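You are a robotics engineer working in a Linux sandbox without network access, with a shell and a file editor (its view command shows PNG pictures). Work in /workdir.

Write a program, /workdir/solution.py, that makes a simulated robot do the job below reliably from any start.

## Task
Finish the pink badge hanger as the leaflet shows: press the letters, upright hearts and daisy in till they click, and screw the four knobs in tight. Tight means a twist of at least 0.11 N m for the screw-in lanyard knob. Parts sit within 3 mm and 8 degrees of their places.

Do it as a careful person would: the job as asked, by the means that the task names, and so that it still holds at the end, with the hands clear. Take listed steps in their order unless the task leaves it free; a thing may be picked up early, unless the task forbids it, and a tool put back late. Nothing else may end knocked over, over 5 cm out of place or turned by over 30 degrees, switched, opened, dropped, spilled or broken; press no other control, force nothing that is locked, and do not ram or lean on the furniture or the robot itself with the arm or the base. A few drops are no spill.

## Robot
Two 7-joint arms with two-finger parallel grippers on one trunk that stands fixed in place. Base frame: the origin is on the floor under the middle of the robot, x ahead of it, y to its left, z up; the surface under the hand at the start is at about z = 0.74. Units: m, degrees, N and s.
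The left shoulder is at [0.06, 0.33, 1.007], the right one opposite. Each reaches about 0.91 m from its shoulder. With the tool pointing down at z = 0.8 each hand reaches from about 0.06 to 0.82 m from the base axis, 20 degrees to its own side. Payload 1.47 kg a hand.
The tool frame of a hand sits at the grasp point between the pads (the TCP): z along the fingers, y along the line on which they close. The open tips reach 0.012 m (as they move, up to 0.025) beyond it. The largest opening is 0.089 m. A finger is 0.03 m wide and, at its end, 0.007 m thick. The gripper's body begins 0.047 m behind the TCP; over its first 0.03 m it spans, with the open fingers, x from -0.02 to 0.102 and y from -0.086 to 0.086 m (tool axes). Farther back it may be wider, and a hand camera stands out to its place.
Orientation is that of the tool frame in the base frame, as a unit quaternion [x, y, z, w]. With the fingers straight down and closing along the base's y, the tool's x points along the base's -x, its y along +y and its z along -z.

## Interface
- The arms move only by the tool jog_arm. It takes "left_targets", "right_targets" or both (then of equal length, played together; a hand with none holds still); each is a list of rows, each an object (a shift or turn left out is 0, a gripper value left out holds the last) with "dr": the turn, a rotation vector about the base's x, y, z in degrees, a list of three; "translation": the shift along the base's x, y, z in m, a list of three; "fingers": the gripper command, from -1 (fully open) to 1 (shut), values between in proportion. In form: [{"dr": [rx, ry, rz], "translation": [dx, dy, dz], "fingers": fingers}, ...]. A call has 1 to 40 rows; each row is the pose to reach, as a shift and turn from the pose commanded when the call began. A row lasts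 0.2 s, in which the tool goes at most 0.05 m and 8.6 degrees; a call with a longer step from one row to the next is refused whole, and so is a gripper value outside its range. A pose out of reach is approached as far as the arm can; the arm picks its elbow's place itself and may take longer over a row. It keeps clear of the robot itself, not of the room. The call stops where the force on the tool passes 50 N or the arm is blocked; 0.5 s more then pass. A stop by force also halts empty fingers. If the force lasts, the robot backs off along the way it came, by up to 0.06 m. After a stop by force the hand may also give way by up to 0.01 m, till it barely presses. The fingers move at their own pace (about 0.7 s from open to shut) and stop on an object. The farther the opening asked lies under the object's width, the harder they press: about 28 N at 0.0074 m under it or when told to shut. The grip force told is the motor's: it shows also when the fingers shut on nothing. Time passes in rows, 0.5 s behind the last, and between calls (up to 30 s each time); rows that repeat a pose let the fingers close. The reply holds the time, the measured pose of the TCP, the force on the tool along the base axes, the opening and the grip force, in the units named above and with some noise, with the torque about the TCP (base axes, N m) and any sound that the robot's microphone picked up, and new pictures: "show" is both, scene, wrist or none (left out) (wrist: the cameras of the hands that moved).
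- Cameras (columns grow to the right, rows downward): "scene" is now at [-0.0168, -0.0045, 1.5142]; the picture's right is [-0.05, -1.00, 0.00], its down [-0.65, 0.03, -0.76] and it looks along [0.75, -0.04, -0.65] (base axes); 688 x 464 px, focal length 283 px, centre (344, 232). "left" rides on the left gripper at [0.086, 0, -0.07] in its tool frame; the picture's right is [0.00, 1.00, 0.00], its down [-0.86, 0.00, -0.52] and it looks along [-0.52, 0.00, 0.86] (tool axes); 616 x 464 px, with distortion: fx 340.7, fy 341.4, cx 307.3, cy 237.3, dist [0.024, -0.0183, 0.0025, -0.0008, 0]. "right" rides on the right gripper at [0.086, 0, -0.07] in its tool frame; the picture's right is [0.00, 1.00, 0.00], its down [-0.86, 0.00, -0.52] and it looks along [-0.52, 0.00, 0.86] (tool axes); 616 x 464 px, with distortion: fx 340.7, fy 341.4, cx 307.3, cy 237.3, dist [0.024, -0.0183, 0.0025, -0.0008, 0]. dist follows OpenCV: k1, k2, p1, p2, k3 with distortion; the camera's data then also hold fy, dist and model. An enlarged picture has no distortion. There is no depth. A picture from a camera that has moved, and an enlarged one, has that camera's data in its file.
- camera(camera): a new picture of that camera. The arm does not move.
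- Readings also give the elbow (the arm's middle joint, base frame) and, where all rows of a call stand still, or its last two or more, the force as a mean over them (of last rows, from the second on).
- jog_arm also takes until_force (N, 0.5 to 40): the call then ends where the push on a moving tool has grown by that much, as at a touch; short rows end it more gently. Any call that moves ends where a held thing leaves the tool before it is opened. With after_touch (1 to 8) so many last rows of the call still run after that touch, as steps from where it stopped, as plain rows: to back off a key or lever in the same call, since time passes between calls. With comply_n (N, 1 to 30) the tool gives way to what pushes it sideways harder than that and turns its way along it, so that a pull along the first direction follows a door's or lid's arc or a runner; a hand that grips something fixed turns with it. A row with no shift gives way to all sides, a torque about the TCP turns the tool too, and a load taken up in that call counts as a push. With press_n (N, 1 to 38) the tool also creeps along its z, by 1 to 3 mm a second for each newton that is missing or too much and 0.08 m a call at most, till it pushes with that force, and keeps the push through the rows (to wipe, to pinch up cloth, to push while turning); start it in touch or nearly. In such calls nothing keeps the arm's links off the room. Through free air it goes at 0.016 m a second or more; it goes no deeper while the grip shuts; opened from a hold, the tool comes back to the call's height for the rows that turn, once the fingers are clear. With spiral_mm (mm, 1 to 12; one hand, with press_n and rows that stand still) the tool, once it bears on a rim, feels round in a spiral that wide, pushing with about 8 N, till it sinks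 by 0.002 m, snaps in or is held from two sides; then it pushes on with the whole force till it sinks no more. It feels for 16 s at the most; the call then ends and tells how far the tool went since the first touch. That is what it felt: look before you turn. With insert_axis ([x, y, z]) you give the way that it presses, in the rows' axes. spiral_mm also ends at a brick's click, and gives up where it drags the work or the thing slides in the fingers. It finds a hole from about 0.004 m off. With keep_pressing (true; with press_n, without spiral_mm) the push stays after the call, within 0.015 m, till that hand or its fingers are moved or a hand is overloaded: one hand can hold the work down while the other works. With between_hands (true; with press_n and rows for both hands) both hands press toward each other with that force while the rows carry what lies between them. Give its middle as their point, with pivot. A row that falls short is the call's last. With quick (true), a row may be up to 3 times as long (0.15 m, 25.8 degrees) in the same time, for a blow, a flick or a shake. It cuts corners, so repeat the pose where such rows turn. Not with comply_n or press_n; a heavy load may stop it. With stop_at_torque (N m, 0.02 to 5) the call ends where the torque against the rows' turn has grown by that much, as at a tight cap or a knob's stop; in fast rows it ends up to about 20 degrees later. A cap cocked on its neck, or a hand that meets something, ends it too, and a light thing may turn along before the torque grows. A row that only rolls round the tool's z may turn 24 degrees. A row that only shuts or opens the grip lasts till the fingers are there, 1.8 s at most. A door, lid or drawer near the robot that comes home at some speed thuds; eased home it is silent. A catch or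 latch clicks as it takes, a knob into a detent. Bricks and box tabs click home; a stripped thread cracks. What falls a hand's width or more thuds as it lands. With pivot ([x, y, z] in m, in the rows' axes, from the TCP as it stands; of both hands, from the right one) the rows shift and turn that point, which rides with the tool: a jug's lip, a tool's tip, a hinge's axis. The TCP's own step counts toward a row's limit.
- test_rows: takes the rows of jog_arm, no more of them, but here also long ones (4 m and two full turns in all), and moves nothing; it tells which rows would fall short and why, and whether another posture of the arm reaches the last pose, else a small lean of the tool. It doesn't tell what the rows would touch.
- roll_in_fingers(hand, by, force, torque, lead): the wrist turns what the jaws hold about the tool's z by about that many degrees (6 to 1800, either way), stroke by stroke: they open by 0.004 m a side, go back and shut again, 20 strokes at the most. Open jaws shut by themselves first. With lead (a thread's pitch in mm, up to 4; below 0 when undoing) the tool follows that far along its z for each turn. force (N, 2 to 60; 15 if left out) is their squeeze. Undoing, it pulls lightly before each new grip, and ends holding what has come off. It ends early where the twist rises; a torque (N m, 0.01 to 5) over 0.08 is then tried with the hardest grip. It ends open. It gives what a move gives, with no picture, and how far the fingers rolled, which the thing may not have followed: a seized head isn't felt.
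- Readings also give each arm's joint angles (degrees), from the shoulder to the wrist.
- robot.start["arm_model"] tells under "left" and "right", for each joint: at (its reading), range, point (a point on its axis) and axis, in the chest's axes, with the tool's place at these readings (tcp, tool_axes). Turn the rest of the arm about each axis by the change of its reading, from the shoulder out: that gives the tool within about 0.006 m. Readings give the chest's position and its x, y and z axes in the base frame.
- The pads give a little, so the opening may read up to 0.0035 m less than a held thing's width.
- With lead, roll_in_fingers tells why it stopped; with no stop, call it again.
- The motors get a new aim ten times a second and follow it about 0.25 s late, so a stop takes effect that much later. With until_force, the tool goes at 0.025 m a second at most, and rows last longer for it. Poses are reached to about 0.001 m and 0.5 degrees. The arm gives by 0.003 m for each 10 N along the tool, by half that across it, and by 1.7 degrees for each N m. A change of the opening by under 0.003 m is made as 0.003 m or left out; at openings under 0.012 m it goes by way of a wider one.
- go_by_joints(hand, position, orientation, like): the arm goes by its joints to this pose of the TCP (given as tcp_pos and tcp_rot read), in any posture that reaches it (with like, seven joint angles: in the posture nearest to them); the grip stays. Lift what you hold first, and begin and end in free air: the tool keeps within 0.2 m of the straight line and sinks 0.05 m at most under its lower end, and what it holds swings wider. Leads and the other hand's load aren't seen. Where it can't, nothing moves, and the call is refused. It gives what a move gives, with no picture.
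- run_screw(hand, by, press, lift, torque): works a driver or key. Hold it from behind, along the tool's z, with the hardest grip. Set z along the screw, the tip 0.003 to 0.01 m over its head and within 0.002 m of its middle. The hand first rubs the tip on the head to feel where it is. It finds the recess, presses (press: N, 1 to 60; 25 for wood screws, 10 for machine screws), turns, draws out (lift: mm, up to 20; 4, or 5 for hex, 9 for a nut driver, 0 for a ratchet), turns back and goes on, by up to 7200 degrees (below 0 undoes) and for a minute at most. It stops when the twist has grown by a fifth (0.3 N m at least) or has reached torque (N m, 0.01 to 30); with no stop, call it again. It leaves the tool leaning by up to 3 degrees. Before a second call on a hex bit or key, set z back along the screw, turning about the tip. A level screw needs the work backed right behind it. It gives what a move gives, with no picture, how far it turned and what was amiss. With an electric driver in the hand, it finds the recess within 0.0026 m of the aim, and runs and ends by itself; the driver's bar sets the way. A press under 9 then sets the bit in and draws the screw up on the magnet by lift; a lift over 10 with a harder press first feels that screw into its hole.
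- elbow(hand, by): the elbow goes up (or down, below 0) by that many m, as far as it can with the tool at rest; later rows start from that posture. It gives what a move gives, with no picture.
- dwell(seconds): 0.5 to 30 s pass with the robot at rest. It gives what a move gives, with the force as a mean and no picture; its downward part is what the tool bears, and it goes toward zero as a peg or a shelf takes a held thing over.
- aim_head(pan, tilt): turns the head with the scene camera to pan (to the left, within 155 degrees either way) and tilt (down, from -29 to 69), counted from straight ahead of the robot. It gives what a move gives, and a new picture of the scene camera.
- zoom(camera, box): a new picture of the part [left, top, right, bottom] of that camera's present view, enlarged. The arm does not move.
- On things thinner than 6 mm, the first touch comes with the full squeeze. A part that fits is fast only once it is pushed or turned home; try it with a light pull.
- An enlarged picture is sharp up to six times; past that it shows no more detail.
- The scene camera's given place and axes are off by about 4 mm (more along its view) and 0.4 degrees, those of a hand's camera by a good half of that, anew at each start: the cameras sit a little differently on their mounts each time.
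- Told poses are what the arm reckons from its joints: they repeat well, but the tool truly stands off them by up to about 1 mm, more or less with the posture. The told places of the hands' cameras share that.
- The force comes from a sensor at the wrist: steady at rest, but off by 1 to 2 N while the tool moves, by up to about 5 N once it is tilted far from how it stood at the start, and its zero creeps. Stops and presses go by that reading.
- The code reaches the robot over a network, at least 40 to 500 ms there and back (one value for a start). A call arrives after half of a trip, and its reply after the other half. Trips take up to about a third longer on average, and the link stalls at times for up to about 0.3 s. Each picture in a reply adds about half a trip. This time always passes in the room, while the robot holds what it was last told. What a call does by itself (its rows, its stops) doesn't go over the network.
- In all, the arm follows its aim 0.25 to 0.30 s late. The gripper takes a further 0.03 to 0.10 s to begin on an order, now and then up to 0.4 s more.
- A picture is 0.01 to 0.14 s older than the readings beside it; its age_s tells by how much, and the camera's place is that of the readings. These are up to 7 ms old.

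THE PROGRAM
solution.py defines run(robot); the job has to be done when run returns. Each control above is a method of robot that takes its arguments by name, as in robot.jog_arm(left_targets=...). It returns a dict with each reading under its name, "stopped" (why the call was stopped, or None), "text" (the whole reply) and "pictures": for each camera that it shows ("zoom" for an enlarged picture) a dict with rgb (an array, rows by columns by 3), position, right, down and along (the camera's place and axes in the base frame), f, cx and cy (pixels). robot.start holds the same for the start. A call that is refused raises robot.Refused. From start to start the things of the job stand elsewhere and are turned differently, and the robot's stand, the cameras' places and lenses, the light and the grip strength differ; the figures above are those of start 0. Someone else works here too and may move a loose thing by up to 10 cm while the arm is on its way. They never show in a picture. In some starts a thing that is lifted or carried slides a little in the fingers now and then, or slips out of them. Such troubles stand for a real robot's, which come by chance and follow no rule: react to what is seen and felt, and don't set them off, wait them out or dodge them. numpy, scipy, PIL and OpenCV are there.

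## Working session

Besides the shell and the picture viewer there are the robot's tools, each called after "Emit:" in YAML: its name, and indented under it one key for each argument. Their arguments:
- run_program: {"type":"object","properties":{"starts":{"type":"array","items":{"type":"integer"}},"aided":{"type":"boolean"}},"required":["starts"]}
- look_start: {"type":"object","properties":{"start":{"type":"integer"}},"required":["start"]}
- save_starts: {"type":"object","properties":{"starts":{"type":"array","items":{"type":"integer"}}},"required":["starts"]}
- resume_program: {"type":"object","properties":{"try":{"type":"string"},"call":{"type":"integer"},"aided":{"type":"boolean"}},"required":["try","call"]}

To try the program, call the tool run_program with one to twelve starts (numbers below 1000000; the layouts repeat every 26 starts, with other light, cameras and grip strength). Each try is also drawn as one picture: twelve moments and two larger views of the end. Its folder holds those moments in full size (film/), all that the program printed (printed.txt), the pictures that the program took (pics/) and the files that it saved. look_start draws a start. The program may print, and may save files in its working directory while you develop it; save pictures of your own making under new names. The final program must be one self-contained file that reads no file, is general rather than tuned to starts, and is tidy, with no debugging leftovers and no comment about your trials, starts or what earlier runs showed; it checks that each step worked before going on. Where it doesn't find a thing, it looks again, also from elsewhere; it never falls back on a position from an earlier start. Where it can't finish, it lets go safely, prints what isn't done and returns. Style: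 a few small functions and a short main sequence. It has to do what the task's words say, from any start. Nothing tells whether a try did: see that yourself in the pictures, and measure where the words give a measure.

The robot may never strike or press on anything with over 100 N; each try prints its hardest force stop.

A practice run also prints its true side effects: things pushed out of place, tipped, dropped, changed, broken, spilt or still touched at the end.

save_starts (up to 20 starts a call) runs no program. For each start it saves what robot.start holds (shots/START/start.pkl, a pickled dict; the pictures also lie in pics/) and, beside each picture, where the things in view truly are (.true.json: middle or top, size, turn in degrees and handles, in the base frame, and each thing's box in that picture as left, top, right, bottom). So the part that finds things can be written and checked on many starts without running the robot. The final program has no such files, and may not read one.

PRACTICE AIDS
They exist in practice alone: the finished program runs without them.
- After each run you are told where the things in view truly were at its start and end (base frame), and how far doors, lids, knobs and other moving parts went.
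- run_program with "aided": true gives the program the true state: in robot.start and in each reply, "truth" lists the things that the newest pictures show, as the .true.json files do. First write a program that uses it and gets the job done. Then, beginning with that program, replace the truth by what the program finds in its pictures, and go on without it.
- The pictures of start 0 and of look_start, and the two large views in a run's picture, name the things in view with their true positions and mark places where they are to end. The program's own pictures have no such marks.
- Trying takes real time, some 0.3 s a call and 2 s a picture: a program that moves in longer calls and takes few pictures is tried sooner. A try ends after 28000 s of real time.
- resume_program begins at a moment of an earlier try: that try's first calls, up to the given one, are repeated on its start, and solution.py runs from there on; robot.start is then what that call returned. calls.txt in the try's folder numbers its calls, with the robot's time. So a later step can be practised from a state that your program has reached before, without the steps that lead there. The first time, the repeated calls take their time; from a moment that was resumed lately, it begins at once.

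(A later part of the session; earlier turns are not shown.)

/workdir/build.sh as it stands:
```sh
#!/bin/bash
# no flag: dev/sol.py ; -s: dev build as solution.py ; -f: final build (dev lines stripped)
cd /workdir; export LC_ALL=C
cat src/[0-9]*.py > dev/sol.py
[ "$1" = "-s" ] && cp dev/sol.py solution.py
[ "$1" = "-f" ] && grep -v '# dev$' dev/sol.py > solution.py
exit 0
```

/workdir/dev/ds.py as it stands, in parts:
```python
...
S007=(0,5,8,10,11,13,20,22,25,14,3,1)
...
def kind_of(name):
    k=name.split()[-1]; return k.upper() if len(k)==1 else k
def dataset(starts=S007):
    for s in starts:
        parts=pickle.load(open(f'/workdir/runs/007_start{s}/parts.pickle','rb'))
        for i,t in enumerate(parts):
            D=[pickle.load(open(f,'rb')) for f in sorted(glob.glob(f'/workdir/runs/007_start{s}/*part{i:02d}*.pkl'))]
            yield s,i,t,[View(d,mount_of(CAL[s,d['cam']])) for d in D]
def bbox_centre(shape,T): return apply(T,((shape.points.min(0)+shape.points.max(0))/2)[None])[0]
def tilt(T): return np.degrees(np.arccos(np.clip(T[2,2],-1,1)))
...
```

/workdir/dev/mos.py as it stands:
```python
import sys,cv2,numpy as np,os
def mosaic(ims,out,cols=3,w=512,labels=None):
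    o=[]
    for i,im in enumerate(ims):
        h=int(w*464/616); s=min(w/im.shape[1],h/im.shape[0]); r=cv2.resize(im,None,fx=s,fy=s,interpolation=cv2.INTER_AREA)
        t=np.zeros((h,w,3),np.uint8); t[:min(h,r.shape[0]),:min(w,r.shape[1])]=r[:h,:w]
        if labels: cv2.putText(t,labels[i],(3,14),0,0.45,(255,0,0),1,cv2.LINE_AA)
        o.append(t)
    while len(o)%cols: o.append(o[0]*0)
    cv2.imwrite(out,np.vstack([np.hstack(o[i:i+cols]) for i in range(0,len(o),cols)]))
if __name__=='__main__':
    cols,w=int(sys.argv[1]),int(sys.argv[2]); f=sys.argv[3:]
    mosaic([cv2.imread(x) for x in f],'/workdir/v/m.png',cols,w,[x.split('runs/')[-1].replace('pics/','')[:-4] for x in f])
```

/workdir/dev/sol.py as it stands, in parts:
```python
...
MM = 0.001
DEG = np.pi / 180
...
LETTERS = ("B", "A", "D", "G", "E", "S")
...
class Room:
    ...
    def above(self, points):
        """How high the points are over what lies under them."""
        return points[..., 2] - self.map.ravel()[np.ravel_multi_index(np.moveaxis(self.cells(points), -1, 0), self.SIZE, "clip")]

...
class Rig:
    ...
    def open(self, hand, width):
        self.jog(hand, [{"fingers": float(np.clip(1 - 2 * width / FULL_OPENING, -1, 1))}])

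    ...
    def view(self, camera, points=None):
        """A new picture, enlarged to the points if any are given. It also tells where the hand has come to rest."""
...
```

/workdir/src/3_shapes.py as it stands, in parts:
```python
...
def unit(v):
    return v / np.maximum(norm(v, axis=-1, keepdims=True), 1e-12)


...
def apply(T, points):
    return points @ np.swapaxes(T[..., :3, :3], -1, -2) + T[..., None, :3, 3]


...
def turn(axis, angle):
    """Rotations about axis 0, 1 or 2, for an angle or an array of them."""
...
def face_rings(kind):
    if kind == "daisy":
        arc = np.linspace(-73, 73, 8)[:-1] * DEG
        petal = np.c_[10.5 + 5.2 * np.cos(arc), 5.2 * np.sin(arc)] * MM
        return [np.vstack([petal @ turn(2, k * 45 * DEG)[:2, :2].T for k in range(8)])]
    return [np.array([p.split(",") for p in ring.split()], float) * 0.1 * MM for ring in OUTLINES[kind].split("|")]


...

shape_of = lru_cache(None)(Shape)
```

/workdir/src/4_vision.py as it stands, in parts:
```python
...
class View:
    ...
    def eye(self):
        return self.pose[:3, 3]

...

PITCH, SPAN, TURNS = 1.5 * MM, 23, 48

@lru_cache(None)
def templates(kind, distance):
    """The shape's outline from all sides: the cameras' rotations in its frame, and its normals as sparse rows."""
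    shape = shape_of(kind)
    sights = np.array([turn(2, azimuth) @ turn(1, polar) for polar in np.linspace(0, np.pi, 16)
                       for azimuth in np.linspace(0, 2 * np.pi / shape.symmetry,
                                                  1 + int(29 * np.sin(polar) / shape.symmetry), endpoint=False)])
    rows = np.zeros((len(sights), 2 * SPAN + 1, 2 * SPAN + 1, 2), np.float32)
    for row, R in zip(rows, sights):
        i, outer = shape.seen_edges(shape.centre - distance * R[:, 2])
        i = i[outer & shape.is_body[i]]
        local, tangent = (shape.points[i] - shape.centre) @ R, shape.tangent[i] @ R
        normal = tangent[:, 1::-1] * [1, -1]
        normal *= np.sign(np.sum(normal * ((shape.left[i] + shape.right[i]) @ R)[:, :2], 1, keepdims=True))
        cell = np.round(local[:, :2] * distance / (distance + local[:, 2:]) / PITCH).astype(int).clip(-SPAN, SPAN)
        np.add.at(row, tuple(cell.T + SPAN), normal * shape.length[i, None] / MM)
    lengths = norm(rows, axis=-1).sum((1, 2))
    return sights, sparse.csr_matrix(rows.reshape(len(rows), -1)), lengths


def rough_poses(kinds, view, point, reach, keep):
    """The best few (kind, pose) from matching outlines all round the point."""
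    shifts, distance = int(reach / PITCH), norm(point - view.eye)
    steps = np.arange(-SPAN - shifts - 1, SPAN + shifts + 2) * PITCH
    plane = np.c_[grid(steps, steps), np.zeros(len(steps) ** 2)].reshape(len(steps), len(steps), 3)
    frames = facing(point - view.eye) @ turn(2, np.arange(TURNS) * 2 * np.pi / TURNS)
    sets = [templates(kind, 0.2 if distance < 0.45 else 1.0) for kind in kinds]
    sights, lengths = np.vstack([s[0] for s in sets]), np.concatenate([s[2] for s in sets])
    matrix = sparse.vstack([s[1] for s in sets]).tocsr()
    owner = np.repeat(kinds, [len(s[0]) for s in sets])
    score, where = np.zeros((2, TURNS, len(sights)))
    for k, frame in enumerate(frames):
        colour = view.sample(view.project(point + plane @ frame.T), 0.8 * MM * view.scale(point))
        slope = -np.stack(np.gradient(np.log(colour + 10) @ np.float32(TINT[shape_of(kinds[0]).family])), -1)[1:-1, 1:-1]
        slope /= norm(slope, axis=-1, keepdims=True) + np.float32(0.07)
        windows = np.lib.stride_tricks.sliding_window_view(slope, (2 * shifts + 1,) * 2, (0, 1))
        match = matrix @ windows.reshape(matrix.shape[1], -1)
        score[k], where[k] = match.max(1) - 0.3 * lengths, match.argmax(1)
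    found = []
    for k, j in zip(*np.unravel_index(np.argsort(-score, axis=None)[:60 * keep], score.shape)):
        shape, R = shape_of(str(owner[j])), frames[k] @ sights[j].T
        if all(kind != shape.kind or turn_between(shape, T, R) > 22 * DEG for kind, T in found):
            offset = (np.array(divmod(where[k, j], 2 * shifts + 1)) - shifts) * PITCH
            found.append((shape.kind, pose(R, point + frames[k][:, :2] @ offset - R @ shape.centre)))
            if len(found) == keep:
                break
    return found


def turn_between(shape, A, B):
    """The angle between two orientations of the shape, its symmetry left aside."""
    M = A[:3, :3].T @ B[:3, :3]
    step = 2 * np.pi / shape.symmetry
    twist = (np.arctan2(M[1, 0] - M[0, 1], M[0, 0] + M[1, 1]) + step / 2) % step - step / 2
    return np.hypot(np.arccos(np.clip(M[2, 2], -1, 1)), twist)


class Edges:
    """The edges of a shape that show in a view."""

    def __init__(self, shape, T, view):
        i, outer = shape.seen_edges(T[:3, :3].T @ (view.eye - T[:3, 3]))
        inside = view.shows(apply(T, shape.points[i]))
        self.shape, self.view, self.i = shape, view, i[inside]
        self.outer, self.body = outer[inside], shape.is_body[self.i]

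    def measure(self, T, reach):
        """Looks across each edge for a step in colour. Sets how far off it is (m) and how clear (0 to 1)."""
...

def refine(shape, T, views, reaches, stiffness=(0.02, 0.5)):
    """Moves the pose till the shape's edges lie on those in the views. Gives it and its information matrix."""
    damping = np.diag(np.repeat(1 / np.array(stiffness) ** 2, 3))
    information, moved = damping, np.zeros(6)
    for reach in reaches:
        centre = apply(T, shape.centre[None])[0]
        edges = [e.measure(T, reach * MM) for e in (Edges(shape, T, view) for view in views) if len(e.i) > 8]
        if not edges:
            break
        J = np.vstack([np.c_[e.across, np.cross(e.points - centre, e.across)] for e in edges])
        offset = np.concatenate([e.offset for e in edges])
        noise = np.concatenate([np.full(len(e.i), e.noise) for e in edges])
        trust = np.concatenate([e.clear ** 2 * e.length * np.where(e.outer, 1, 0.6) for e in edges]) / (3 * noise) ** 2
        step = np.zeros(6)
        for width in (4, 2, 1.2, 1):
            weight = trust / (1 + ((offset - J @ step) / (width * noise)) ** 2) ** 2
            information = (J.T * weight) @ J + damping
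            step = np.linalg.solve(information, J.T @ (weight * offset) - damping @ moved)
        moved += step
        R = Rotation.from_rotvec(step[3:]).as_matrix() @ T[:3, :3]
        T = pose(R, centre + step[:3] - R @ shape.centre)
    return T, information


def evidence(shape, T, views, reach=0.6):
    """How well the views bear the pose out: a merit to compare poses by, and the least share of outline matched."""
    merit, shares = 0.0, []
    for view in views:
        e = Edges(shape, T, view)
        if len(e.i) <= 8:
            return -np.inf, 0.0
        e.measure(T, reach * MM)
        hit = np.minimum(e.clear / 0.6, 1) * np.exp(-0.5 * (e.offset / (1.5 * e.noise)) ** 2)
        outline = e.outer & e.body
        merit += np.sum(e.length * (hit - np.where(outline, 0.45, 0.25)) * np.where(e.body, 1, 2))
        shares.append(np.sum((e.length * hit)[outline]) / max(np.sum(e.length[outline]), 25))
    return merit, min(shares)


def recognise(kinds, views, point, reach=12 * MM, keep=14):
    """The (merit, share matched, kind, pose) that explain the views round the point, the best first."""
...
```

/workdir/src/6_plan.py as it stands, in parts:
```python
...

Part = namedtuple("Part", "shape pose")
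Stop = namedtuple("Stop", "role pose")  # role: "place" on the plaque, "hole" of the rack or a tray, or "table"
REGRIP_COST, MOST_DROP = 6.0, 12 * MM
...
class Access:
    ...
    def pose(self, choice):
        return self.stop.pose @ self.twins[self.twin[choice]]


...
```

```bash
cd /workdir; cp -r src dev/src_bak1; python - <<'E'
import re
def sub(f,a,b):
    s=open(f).read(); assert s.count(a)==1,(f,a,s.count(a)); open(f,'w').write(s.replace(a,b))
sub('src/3_shapes.py','10.5 + 5.2 * np.cos(arc), 5.2 * np.sin(arc)','10.7 + 5.3 * np.cos(arc), 5.3 * np.sin(arc)')
# vision
f='src/4_vision.py'
sub(f,'PITCH, SPAN, TURNS = 1.5 * MM, 23, 48','PITCH, SPAN, TURNS, CLOSE_UP = 1.5 * MM, 23, 48, 0.21')
sub(f,'def templates(kind, distance):','def templates(kind):')
sub(f,'shape.centre - distance * R[:, 2]','shape.centre - CLOSE_UP * R[:, 2]')
sub(f,'local[:, :2] * distance / (distance + local[:, 2:])','local[:, :2] * CLOSE_UP / (CLOSE_UP + local[:, 2:])')
sub(f,'shifts, distance = int(reach / PITCH), norm(point - view.eye)','shifts = int(reach / PITCH)')
sub(f,'[templates(kind, 0.2 if distance < 0.45 else 1.0) for kind in kinds]','[templates(kind) for kind in kinds]')
s=open(f).read()
i=s.index('def refine(')
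s=s[:i]+'''def refine(shape, T, views, reaches, stiffness=(0.02, 0.5)):
    """Moves the pose till the shape's edges lie on those in the views, looking so many mm far in each round."""
    damping, moved = np.diag(np.repeat(1 / np.array(stiffness) ** 2, 3)), np.zeros(6)
    for reach in reaches:
        centre = apply(T, shape.centre[None])[0]
        edges = [e.measure(T, reach * MM) for e in (Edges(shape, T, view) for view in views) if len(e.i) > 8]
        if not edges:
            break
        J = np.vstack([np.c_[e.across, np.cross(e.points - centre, e.across)] for e in edges])
        offset = np.concatenate([e.offset for e in edges])
        noise = np.concatenate([np.full(len(e.i), e.noise) for e in edges])
        trust = np.concatenate([e.clear ** 2 * e.length * np.where(e.outer, 1, 0.6) for e in edges]) / (3 * noise) ** 2
        step = np.zeros(6)
        for width in (4, 2, 1.2, 1):
            weight = trust / (1 + ((offset - J @ step) / (width * noise)) ** 2) ** 2
            step = np.linalg.solve((J.T * weight) @ J + damping, J.T @ (weight * offset) - damping @ moved)
        moved += step
        R = Rotation.from_rotvec(step[3:]).as_matrix() @ T[:3, :3]
        T = pose(R, centre + step[:3] - R @ shape.centre)
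    return T


def evidence(shape, T, view, reach=0.6):
    """How well the view bears the pose out: a merit to compare poses by, and the share of the outline matched."""
    e = Edges(shape, T, view)
    if len(e.i) <= 8:
        return -1000.0, 0.0
    e.measure(T, reach * MM)
    hit = np.minimum(e.clear / 0.6, 1) * np.exp(-0.5 * (e.offset / (1.5 * e.noise)) ** 2)
    rim = e.outer & e.body
    merit = np.sum(e.length * (hit - np.where(rim, 0.45, 0.25)) * np.where(e.body, 1, 2))
    return merit, np.sum((e.length * hit)[rim]) / max(np.sum(e.length[rim]), 25)


def fit(part, views, reaches=(3, 2, 1.3, 0.8, 0.6), stiffness=(0.02, 0.5)):
    """The part fitted to the views. Each is judged with a little play, as they never agree exactly."""
    shape, T = part.shape, refine(part.shape, part.pose, views, reaches, stiffness)
    marks = [evidence(shape, refine(shape, T, [view], (1, 0.6), (MM / 4, DEG / 4)) if views[1:] else T, view) for view in views]
    return Fit(*np.mean(marks, 0), Part(shape, T))


def recognise(guesses, views):
    """The fits that explain the views best, from these rough guesses and their look-alikes, the best first."""
    parts = [Part(shape, refine(shape, T, views, (4, 3, 2, 1.3))) for shape, T in guesses]
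    parts.sort(key=lambda part: -sum(evidence(*part, view, 1.3)[0] for view in views))
    return sorted((fit(part, views) for part in parts[:4] + look_alikes(parts[0], views[0])), key=lambda f: -f.merit)


def look_alikes(part, view):
    """Poses with nearly the same outline: tilted the other way, turned over or turned half round."""
    shape, R, centre = part.shape, part.pose[:3, :3], middle(part)
    turns = [np.eye(3), turn(0, np.pi)] + ([turn(1, np.pi), turn(2, np.pi)] if shape.rings else [])
    sight = unit(centre - view.eye)
    mirrored = (np.eye(3) - 2 * np.outer(sight, sight)) @ R @ np.diag([1, 1, -1])
    return [Part(shape, pose(S @ M, centre - S @ M @ shape.centre)) for S in (R, mirrored) for M in turns][1:]


def see_again(view, part, plausible=lambda part: True):
    """The part's fit in a new view: where it was, unless it fits clearly better a little way off."""
    near = fit(part, [view], (3, 2, 1.3, 0.8, 0.6, 0.6), (1.5 * MM, 4 * DEG))
    if near.share < 0.7:
        guesses = [Part(part.shape, refine(*part, [view], (7, 5)))] + rough_parts([part.shape.kind], view, middle(part), 10)
        near = next((f for f in recognise(guesses, [view]) if f.merit > near.merit + 10 and plausible(f.part)), near)
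    return near._replace(part=aligned(near.part, part.pose))
'''
open(f,'w').write(s)
sub(f,'''def rough_poses(kinds, view, point, reach, keep):
    """The best few (kind, pose) from matching outlines all round the point."""
    shifts = int(reach / PITCH)
''','''def rough_parts(kinds, view, point, count, shifts=12):
    """The best few guesses at a part of these kinds, from matching outlines all round the point."""
''')
sub(f,'[:60 * keep]','[:60 * count]')
sub(f,'''        if all(kind != shape.kind or turn_between(shape, T, R) > 22 * DEG for kind, T in found):''','''        if all(other is not shape or turn_between(shape, T, R) > 22 * DEG for other, T in found):''')
sub(f,'found.append((shape.kind, pose(R, point + frames[k][:, :2] @ offset - R @ shape.centre)))\n            if len(found) == keep:','found.append(Part(shape, pose(R, point + frames[k][:, :2] @ offset - R @ shape.centre)))\n            if len(found) == count:')
s=open(f).read(); a=s.index('def turn_between'); b=s.index('class Edges'); open(f,'w').write(s[:a]+s[b:])
sub(f,'PITCH, SPAN, TURNS, CLOSE_UP','Fit = namedtuple("Fit", "merit share part")\nPITCH, SPAN, TURNS, CLOSE_UP')
sub('src/3_shapes.py','shape_of = lru_cache(None)(Shape)\n','''shape_of = lru_cache(None)(Shape)
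Part = namedtuple("Part", "shape pose")


def middle(part):
    return apply(part.pose, part.shape.centre[None])[0]


def outline(part):
    return apply(part.pose, part.shape.surface)


def twist(M):
    """How far a rotation turns about z."""
    return np.arctan2(M[1, 0] - M[0, 1], M[0, 0] + M[1, 1])


def turn_between(shape, A, B):
    """The angle between two orientations of the shape, its symmetry left aside."""
    M, step = A[:3, :3].T @ B[:3, :3], 2 * np.pi / shape.symmetry
    return np.hypot(np.arccos(np.clip(M[2, 2], -1, 1)), (twist(M) + step / 2) % step - step / 2)


def aligned(part, like):
    """The same part, its pose turned by the shape's symmetry so as to be most like the other pose."""
    step = 2 * np.pi / part.shape.symmetry
    return Part(part.shape, part.pose @ pose(turn(2, step * np.round(twist(inv(part.pose) @ like) / step))))


def differs(part, other, shift, angle):
    return (part.shape is not other.shape or norm(middle(part) - middle(other)) > shift
            or turn_between(part.shape, part.pose, other.pose) > angle)
''')
sub('src/6_plan.py','Part = namedtuple("Part", "shape pose")\n','')
E
cd dev; cat > ev1.py <<'E'
from ds import *
from mos import mosaic
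starts=[int(a) for a in sys.argv[1:]] or S007
rng=np.random.default_rng(0); bad=[];lab=[];out={};t0=time.time();n=0;errs=[];gaps=[]
for s,i,t,V in dataset(starts):
    k=kind_of(t['name']); kinds=LETTERS if k in LETTERS else (k,)
    p=np.array(t['centre'])+rng.normal(0,0.004,3)+[0,0,0.003]
    r=recognise(rough_parts(kinds,V[0],p,10),V[:1])
    r=recognise([f.part for f in r[:4]]+rough_parts(kinds,V[1],middle(r[0].part) if r[0].share>.6 else p,8),V); n+=1
    m,sh,(S,T)=r[0]; kk=S.kind
    e=(bbox_centre(S,T)-t['centre'])*1000; dt=tilt(T)-t['tilt']
    gap=m-max([x.merit for x in r if differs(x.part,r[0].part,5*MM,.2)]+[0]); errs.append(np.r_[e,dt,sh]); gaps.append(gap)
    if kk!=k or norm(e)>4 or abs(dt)>3 or sh<0.65 or gap<8:
        print(s,i,k,kk,'err',e.round(1),'tilt',t['tilt'],round(tilt(T),1),'merit %.0f share %.2f gap %.0f'%(m,sh,gap))
errs=np.array(errs); print(n,(time.time()-t0)/n,'s each; median',np.median(errs,0),'mad',np.median(abs(errs-np.median(errs,0)),0),np.percentile(gaps,[5,10,25,50]))
E
cd ..; ./build.sh; cd dev; python ev1.py 0 5 8 10 11 13 > e1.txt & python ev1.py 20 22 25 14 3 1; wait; cat /workdir/dev/e1.txt
```

```text
20 3 G G err [ 0.6 -0.1 -0. ] tilt 34 32.7 merit 92 share 0.62 gap 92
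22 2 D D err [-2.3 -0.7  0. ] tilt 24 24.1 merit 81 share 0.59 gap 32
22 11 knob knob err [-1.  -0.8  1.5] tilt 83 82.0 merit 43 share 0.63 gap 43
25 0 B B err [-2.9  0.3 -1.8] tilt 25 25.1 merit 74 share 0.63 gap 74
25 2 D D err [ 2.3 -2.3 -2.5] tilt 0 0.9 merit 93 share 0.76 gap 17
25 3 G G err [-1.4  1.4  0.7] tilt 0 0.2 merit 43 share 0.50 gap 43
25 5 S S err [ 2.6 -2.2 -2.9] tilt 180 179.8 merit 144 share 0.77 gap 144
25 7 heart heart err [ 2.3 -1.4 -0.9] tilt 32 30.4 merit 23 share 0.58 gap 8
25 11 knob knob err [ 1.3 -2.  -1.6] tilt 83 84.2 merit 6 share 0.36 gap 6
25 12 knob knob err [ 1.1  0.2 -0.5] tilt 83 83.2 merit 33 share 0.53 gap 33
14 6 heart heart err [ 0.  -0.1  0.3] tilt 90 90.2 merit 27 share 0.52 gap 16
3 1 A A err [ 0.4 -0.1 -0.9] tilt 90 90.0 merit 50 share 0.64 gap 4
3 11 knob knob err [ 0.2 -0.7  0.5] tilt 83 84.1 merit 67 share 0.65 gap 67
78 1.8675327178759453 s each; median [-0.152 -0.086 -0.045  0.092  0.753] mad [0.567 0.704 0.363 0.354 0.046] [ 9.3   13.415 22.809 58.564]
0 6 heart heart err [-0.2  0.2  0.4] tilt 40 39.5 merit 43 share 0.75 gap 6
5 1 A A err [ 1.4 -0.9  0.1] tilt 90 90.2 merit 46 share 0.63 gap 21
5 7 heart heart err [ 0.5 -1.   0.1] tilt 90 91.0 merit 53 share 0.62 gap 29
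10 2 D D err [-0.4 -0.1 -3.4] tilt 16 15.5 merit 78 share 0.65 gap 26
10 5 S S err [-1.1  1.  -2.2] tilt 0 0.6 merit 51 share 0.53 gap 51
10 7 heart heart err [-1.   0.8 -2.7] tilt 90 89.0 merit 34 share 0.65 gap 14
13 5 S S err [-0.4 -0.4  2. ] tilt 0 0.7 merit 66 share 0.62 gap 66
13 7 heart heart err [0.3 0.2 0.9] tilt 90 91.5 merit 29 share 0.51 gap 12
13 8 daisy daisy err [ 0.5 -1.4  1.4] tilt 0 2.9 merit 21 share 0.65 gap 17
13 9 knob knob err [ 1.3 -1.3  1.4] tilt 83 83.2 merit 49 share 0.63 gap 49
78 1.8358289339603522 s each; median [-0.116 -0.145  0.201  0.244  0.776] mad [0.604 0.581 0.342 0.307 0.036] [ 9.461 11.652 20.024 61.012]
```

```bash
cd /workdir
grep -n " 225.4 \| 273.4 \| 194.4 " runs/010_start0/calls.txt
cat > solution.py <<'E'
import numpy as np
H='right'
def show(tag,r):
    print(tag,'t',r['clock'],str(r['stopped'])[:60],'p',r[H+'_tcp_pos'],'q',r[H+'_tcp_rot'],'F',r[H+'_force'],'M',r[H+'_ft_torque'],'w',r[H+'_gripper_width'],r.get('heard'))
def truth(robot):
    print([(t['name'][-5:],t['centre'],t['yaw'],t['tilt']) for t in robot.camera(camera=H)['truth'] if 'heart' in t['name']])
def run(robot):
    J=lambda rows,**k: robot.jog_arm(**{H+'_targets':rows},**k)
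    show('start',robot.start); truth(robot)
    for n in (12,24,32):
        r=J([{}]*12,press_n=n,comply_n=2,keep_pressing=True); show('press %d'%n,r); truth(robot)
    r=J([{'translation':[0,0,.02]}]); show('up',r); truth(robot)
    r=J([{'fingers':0.1}]); r=J([{'translation':[0,0,-.01*k/10*3]} for k in range(1,11)],until_force=4); show('down',r)
    r=J([{'fingers':1}]); show('shut',r); truth(robot)
    for i in range(3):
        r=J([{'dr':[0,0,k]} for k in (1,2,3,3,3)]); show('twist',r); truth(robot)
    r=J([{'fingers':0}]); truth(robot)
E
```

```text
126:126 194.4 s jog_arm
135:135 225.4 s jog_arm
164:164 273.4 s jog_arm
```

Emit:
resume_program:
  try: "010_start0"
  call: 135
  aided: true

```text
start 0: the program ran to its end; ended at 249 s after 21 calls; force stops 0; side effects: none; picture: runs/012_start0/film.png
truly, at the start (base frame, m): pegged letter b middle [0.74, 0.178, 0.757], turned -4.0 degrees; pegged letter a middle [0.527, -0.312, 0.763], turned 180.0 degrees; pegged letter d middle [0.61, -0.312, 0.763], turned 0.0 degrees; pegged letter g middle [0.448, 0.243, 0.76], turned -16.0 degrees; pegged letter e middle [0.758, 0.271, 0.757], turned 55.0 degrees; pegged letter s middle [0.435, -0.203, 0.751], turned 177.0 degrees; wooden heart middle [0.472, 0.347, 0.759], turned 176.0 degrees; wooden heart middle [0.72, -0.182, 0.759], turned -57.0 degrees; wooden daisy middle [0.744, 0.087, 0.76], turned -134.0 degrees; screw-in lanyard knob middle [0.681, 0.163, 0.76], turned -34.0 degrees; screw-in lanyard knob middle [0.72, -0.264, 0.76], turned 84.0 degrees; screw-in lanyard knob middle [0.766, 0.01, 0.755], turned -9.0 degrees; screw-in lanyard knob middle [0.466, -0.354, 0.76], turned -114.0 degrees; drilled pink plaque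 middle [0.557, -0.025, 0.759], turned -90.0 degrees; badge hanger work board middle [0.602, -0.025, 0.75], turned -90.0 degrees
truly, at the end (base frame, m): pegged letter b middle [0.74, 0.178, 0.757], turned -4.0 degrees; pegged letter a middle [0.584, 0.052, 0.77], turned -90.0 degrees; pegged letter d middle [0.61, -0.312, 0.763], turned 0.0 degrees; pegged letter g middle [0.584, -0.05, 0.77], turned -90.0 degrees; pegged letter e middle [0.759, 0.271, 0.757], turned 55.0 degrees; pegged letter s middle [0.435, -0.203, 0.751], turned 177.0 degrees; wooden heart middle [0.472, 0.347, 0.759], turned 176.0 degrees; wooden heart middle [0.583, -0.196, 0.77], turned -82.0 degrees; wooden daisy middle [0.744, 0.087, 0.76], turned -134.0 degrees; screw-in lanyard knob middle [0.681, 0.163, 0.76], turned -35.0 degrees; screw-in lanyard knob middle [0.766, 0.01, 0.755], turned -8.0 degrees; screw-in lanyard knob middle [0.466, -0.353, 0.76], turned -110.0 degrees; drilled pink plaque middle [0.556, -0.025, 0.759], turned -90.0 degrees; badge hanger work board middle [0.602, -0.025, 0.75], turned -90.0 degrees; badge hanger leaflet middle [0.886, -0.01, 0.873], turned -90.0 degrees; fabric paint middle [0.474, 0.74, 0.831], turned -90.0 degrees
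start t 225.4 stopped in row 13 (right hand): the force on the tool change p [0.5876, -0.1979, 0.8068] q [0.924, 0.383, -0.001, -0.004] F [-0.3, 0.1, 0.4] M [-0.04, -0.01, -0.02] w 0.0 None
[('heart', [0.472, 0.347, 0.759], 176.0, 40), ('heart', [0.586, -0.197, 0.772], -93.0, 0)]
press 12 t 228.6 None p [0.5876, -0.1981, 0.8065] q [0.924, 0.383, 0.004, -0.002] F [-1.2, -0.1, 11.5] M [-0.06, 0.05, -0.02] w 0.0 None
[('heart', [0.472, 0.347, 0.759], 176.0, 40), ('heart', [0.586, -0.197, 0.771], -93.0, 0)]
press 24 t 231.9 None p [0.5875, -0.198, 0.8054] q [0.924, 0.383, 0.002, 0.0] F [-1.1, -0.8, 23.2] M [-0.08, 0.06, -0.02] w 0.0 snap
[('heart', [0.472, 0.347, 0.759], 176.0, 40), ('heart', [0.586, -0.198, 0.77], -93.0, 0)]
press 32 t 235.1 None p [0.5874, -0.1979, 0.8054] q [0.924, 0.383, 0.003, 0.001] F [-1.6, -1.2, 33.5] M [-0.06, 0.11, -0.01] w 0.0 None
[('heart', [0.472, 0.347, 0.759], 176.0, 40), ('heart', [0.586, -0.198, 0.77], -93.0, 0)]
up t 236.2 None p [0.5804, -0.1994, 0.8059] q [0.924, 0.383, -0.005, -0.001] F [2.5, 1.4, 4.6] M [0.05, -0.06, -0.02] w 0.0 None
[('heart', [0.472, 0.347, 0.759], 176.0, 40), ('heart', [0.584, -0.198, 0.77], -93.0, 0)]
down t 239.7 stopped in row 5 (right hand): the force on the tool changed p [0.5779, -0.2008, 0.7928] q [0.924, 0.383, -0.011, 0.0] F [0.0, 0.1, -0.1] M [0.0, 0.02, -0.02] w 0.0399 None
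shut t 241.0 None p [0.5813, -0.2043, 0.7941] q [0.925, 0.38, -0.008, 0.003] F [5.5, -3.8, -0.5] M [-0.09, -0.13, -0.08] w 0.0261 None
[('heart', [0.472, 0.347, 0.759], 176.0, 40), ('heart', [0.584, -0.197, 0.77], -93.0, 0)]
twist t 242.8 None p [0.5817, -0.2038, 0.7942] q [0.916, 0.402, -0.008, 0.002] F [5.8, -2.8, 0.4] M [-0.07, -0.21, -0.07] w 0.0261 pop
[('heart', [0.472, 0.347, 0.759], 176.0, 40), ('heart', [0.584, -0.197, 0.77], -88.0, 0)]
twist t 244.7 None p [0.5816, -0.2038, 0.7942] q [0.905, 0.426, -0.006, 0.003] F [8.1, -2.1, -0.4] M [-0.07, -0.18, -0.08] w 0.0261 None
[('heart', [0.472, 0.347, 0.759], 176.0, 40), ('heart', [0.583, -0.196, 0.77], -85.0, 0)]
twist t 246.5 None p [0.582, -0.2037, 0.7942] q [0.894, 0.449, -0.007, 0.004] F [7.6, -2.7, -0.4] M [-0.11, -0.19, -0.07] w 0.0261 None
[('heart', [0.472, 0.347, 0.759], 176.0, 40), ('heart', [0.583, -0.196, 0.77], -82.0, 0)]
[('heart', [0.472, 0.347, 0.759], 176.0, 40), ('heart', [0.583, -0.196, 0.77], -82.0, 0)]
```

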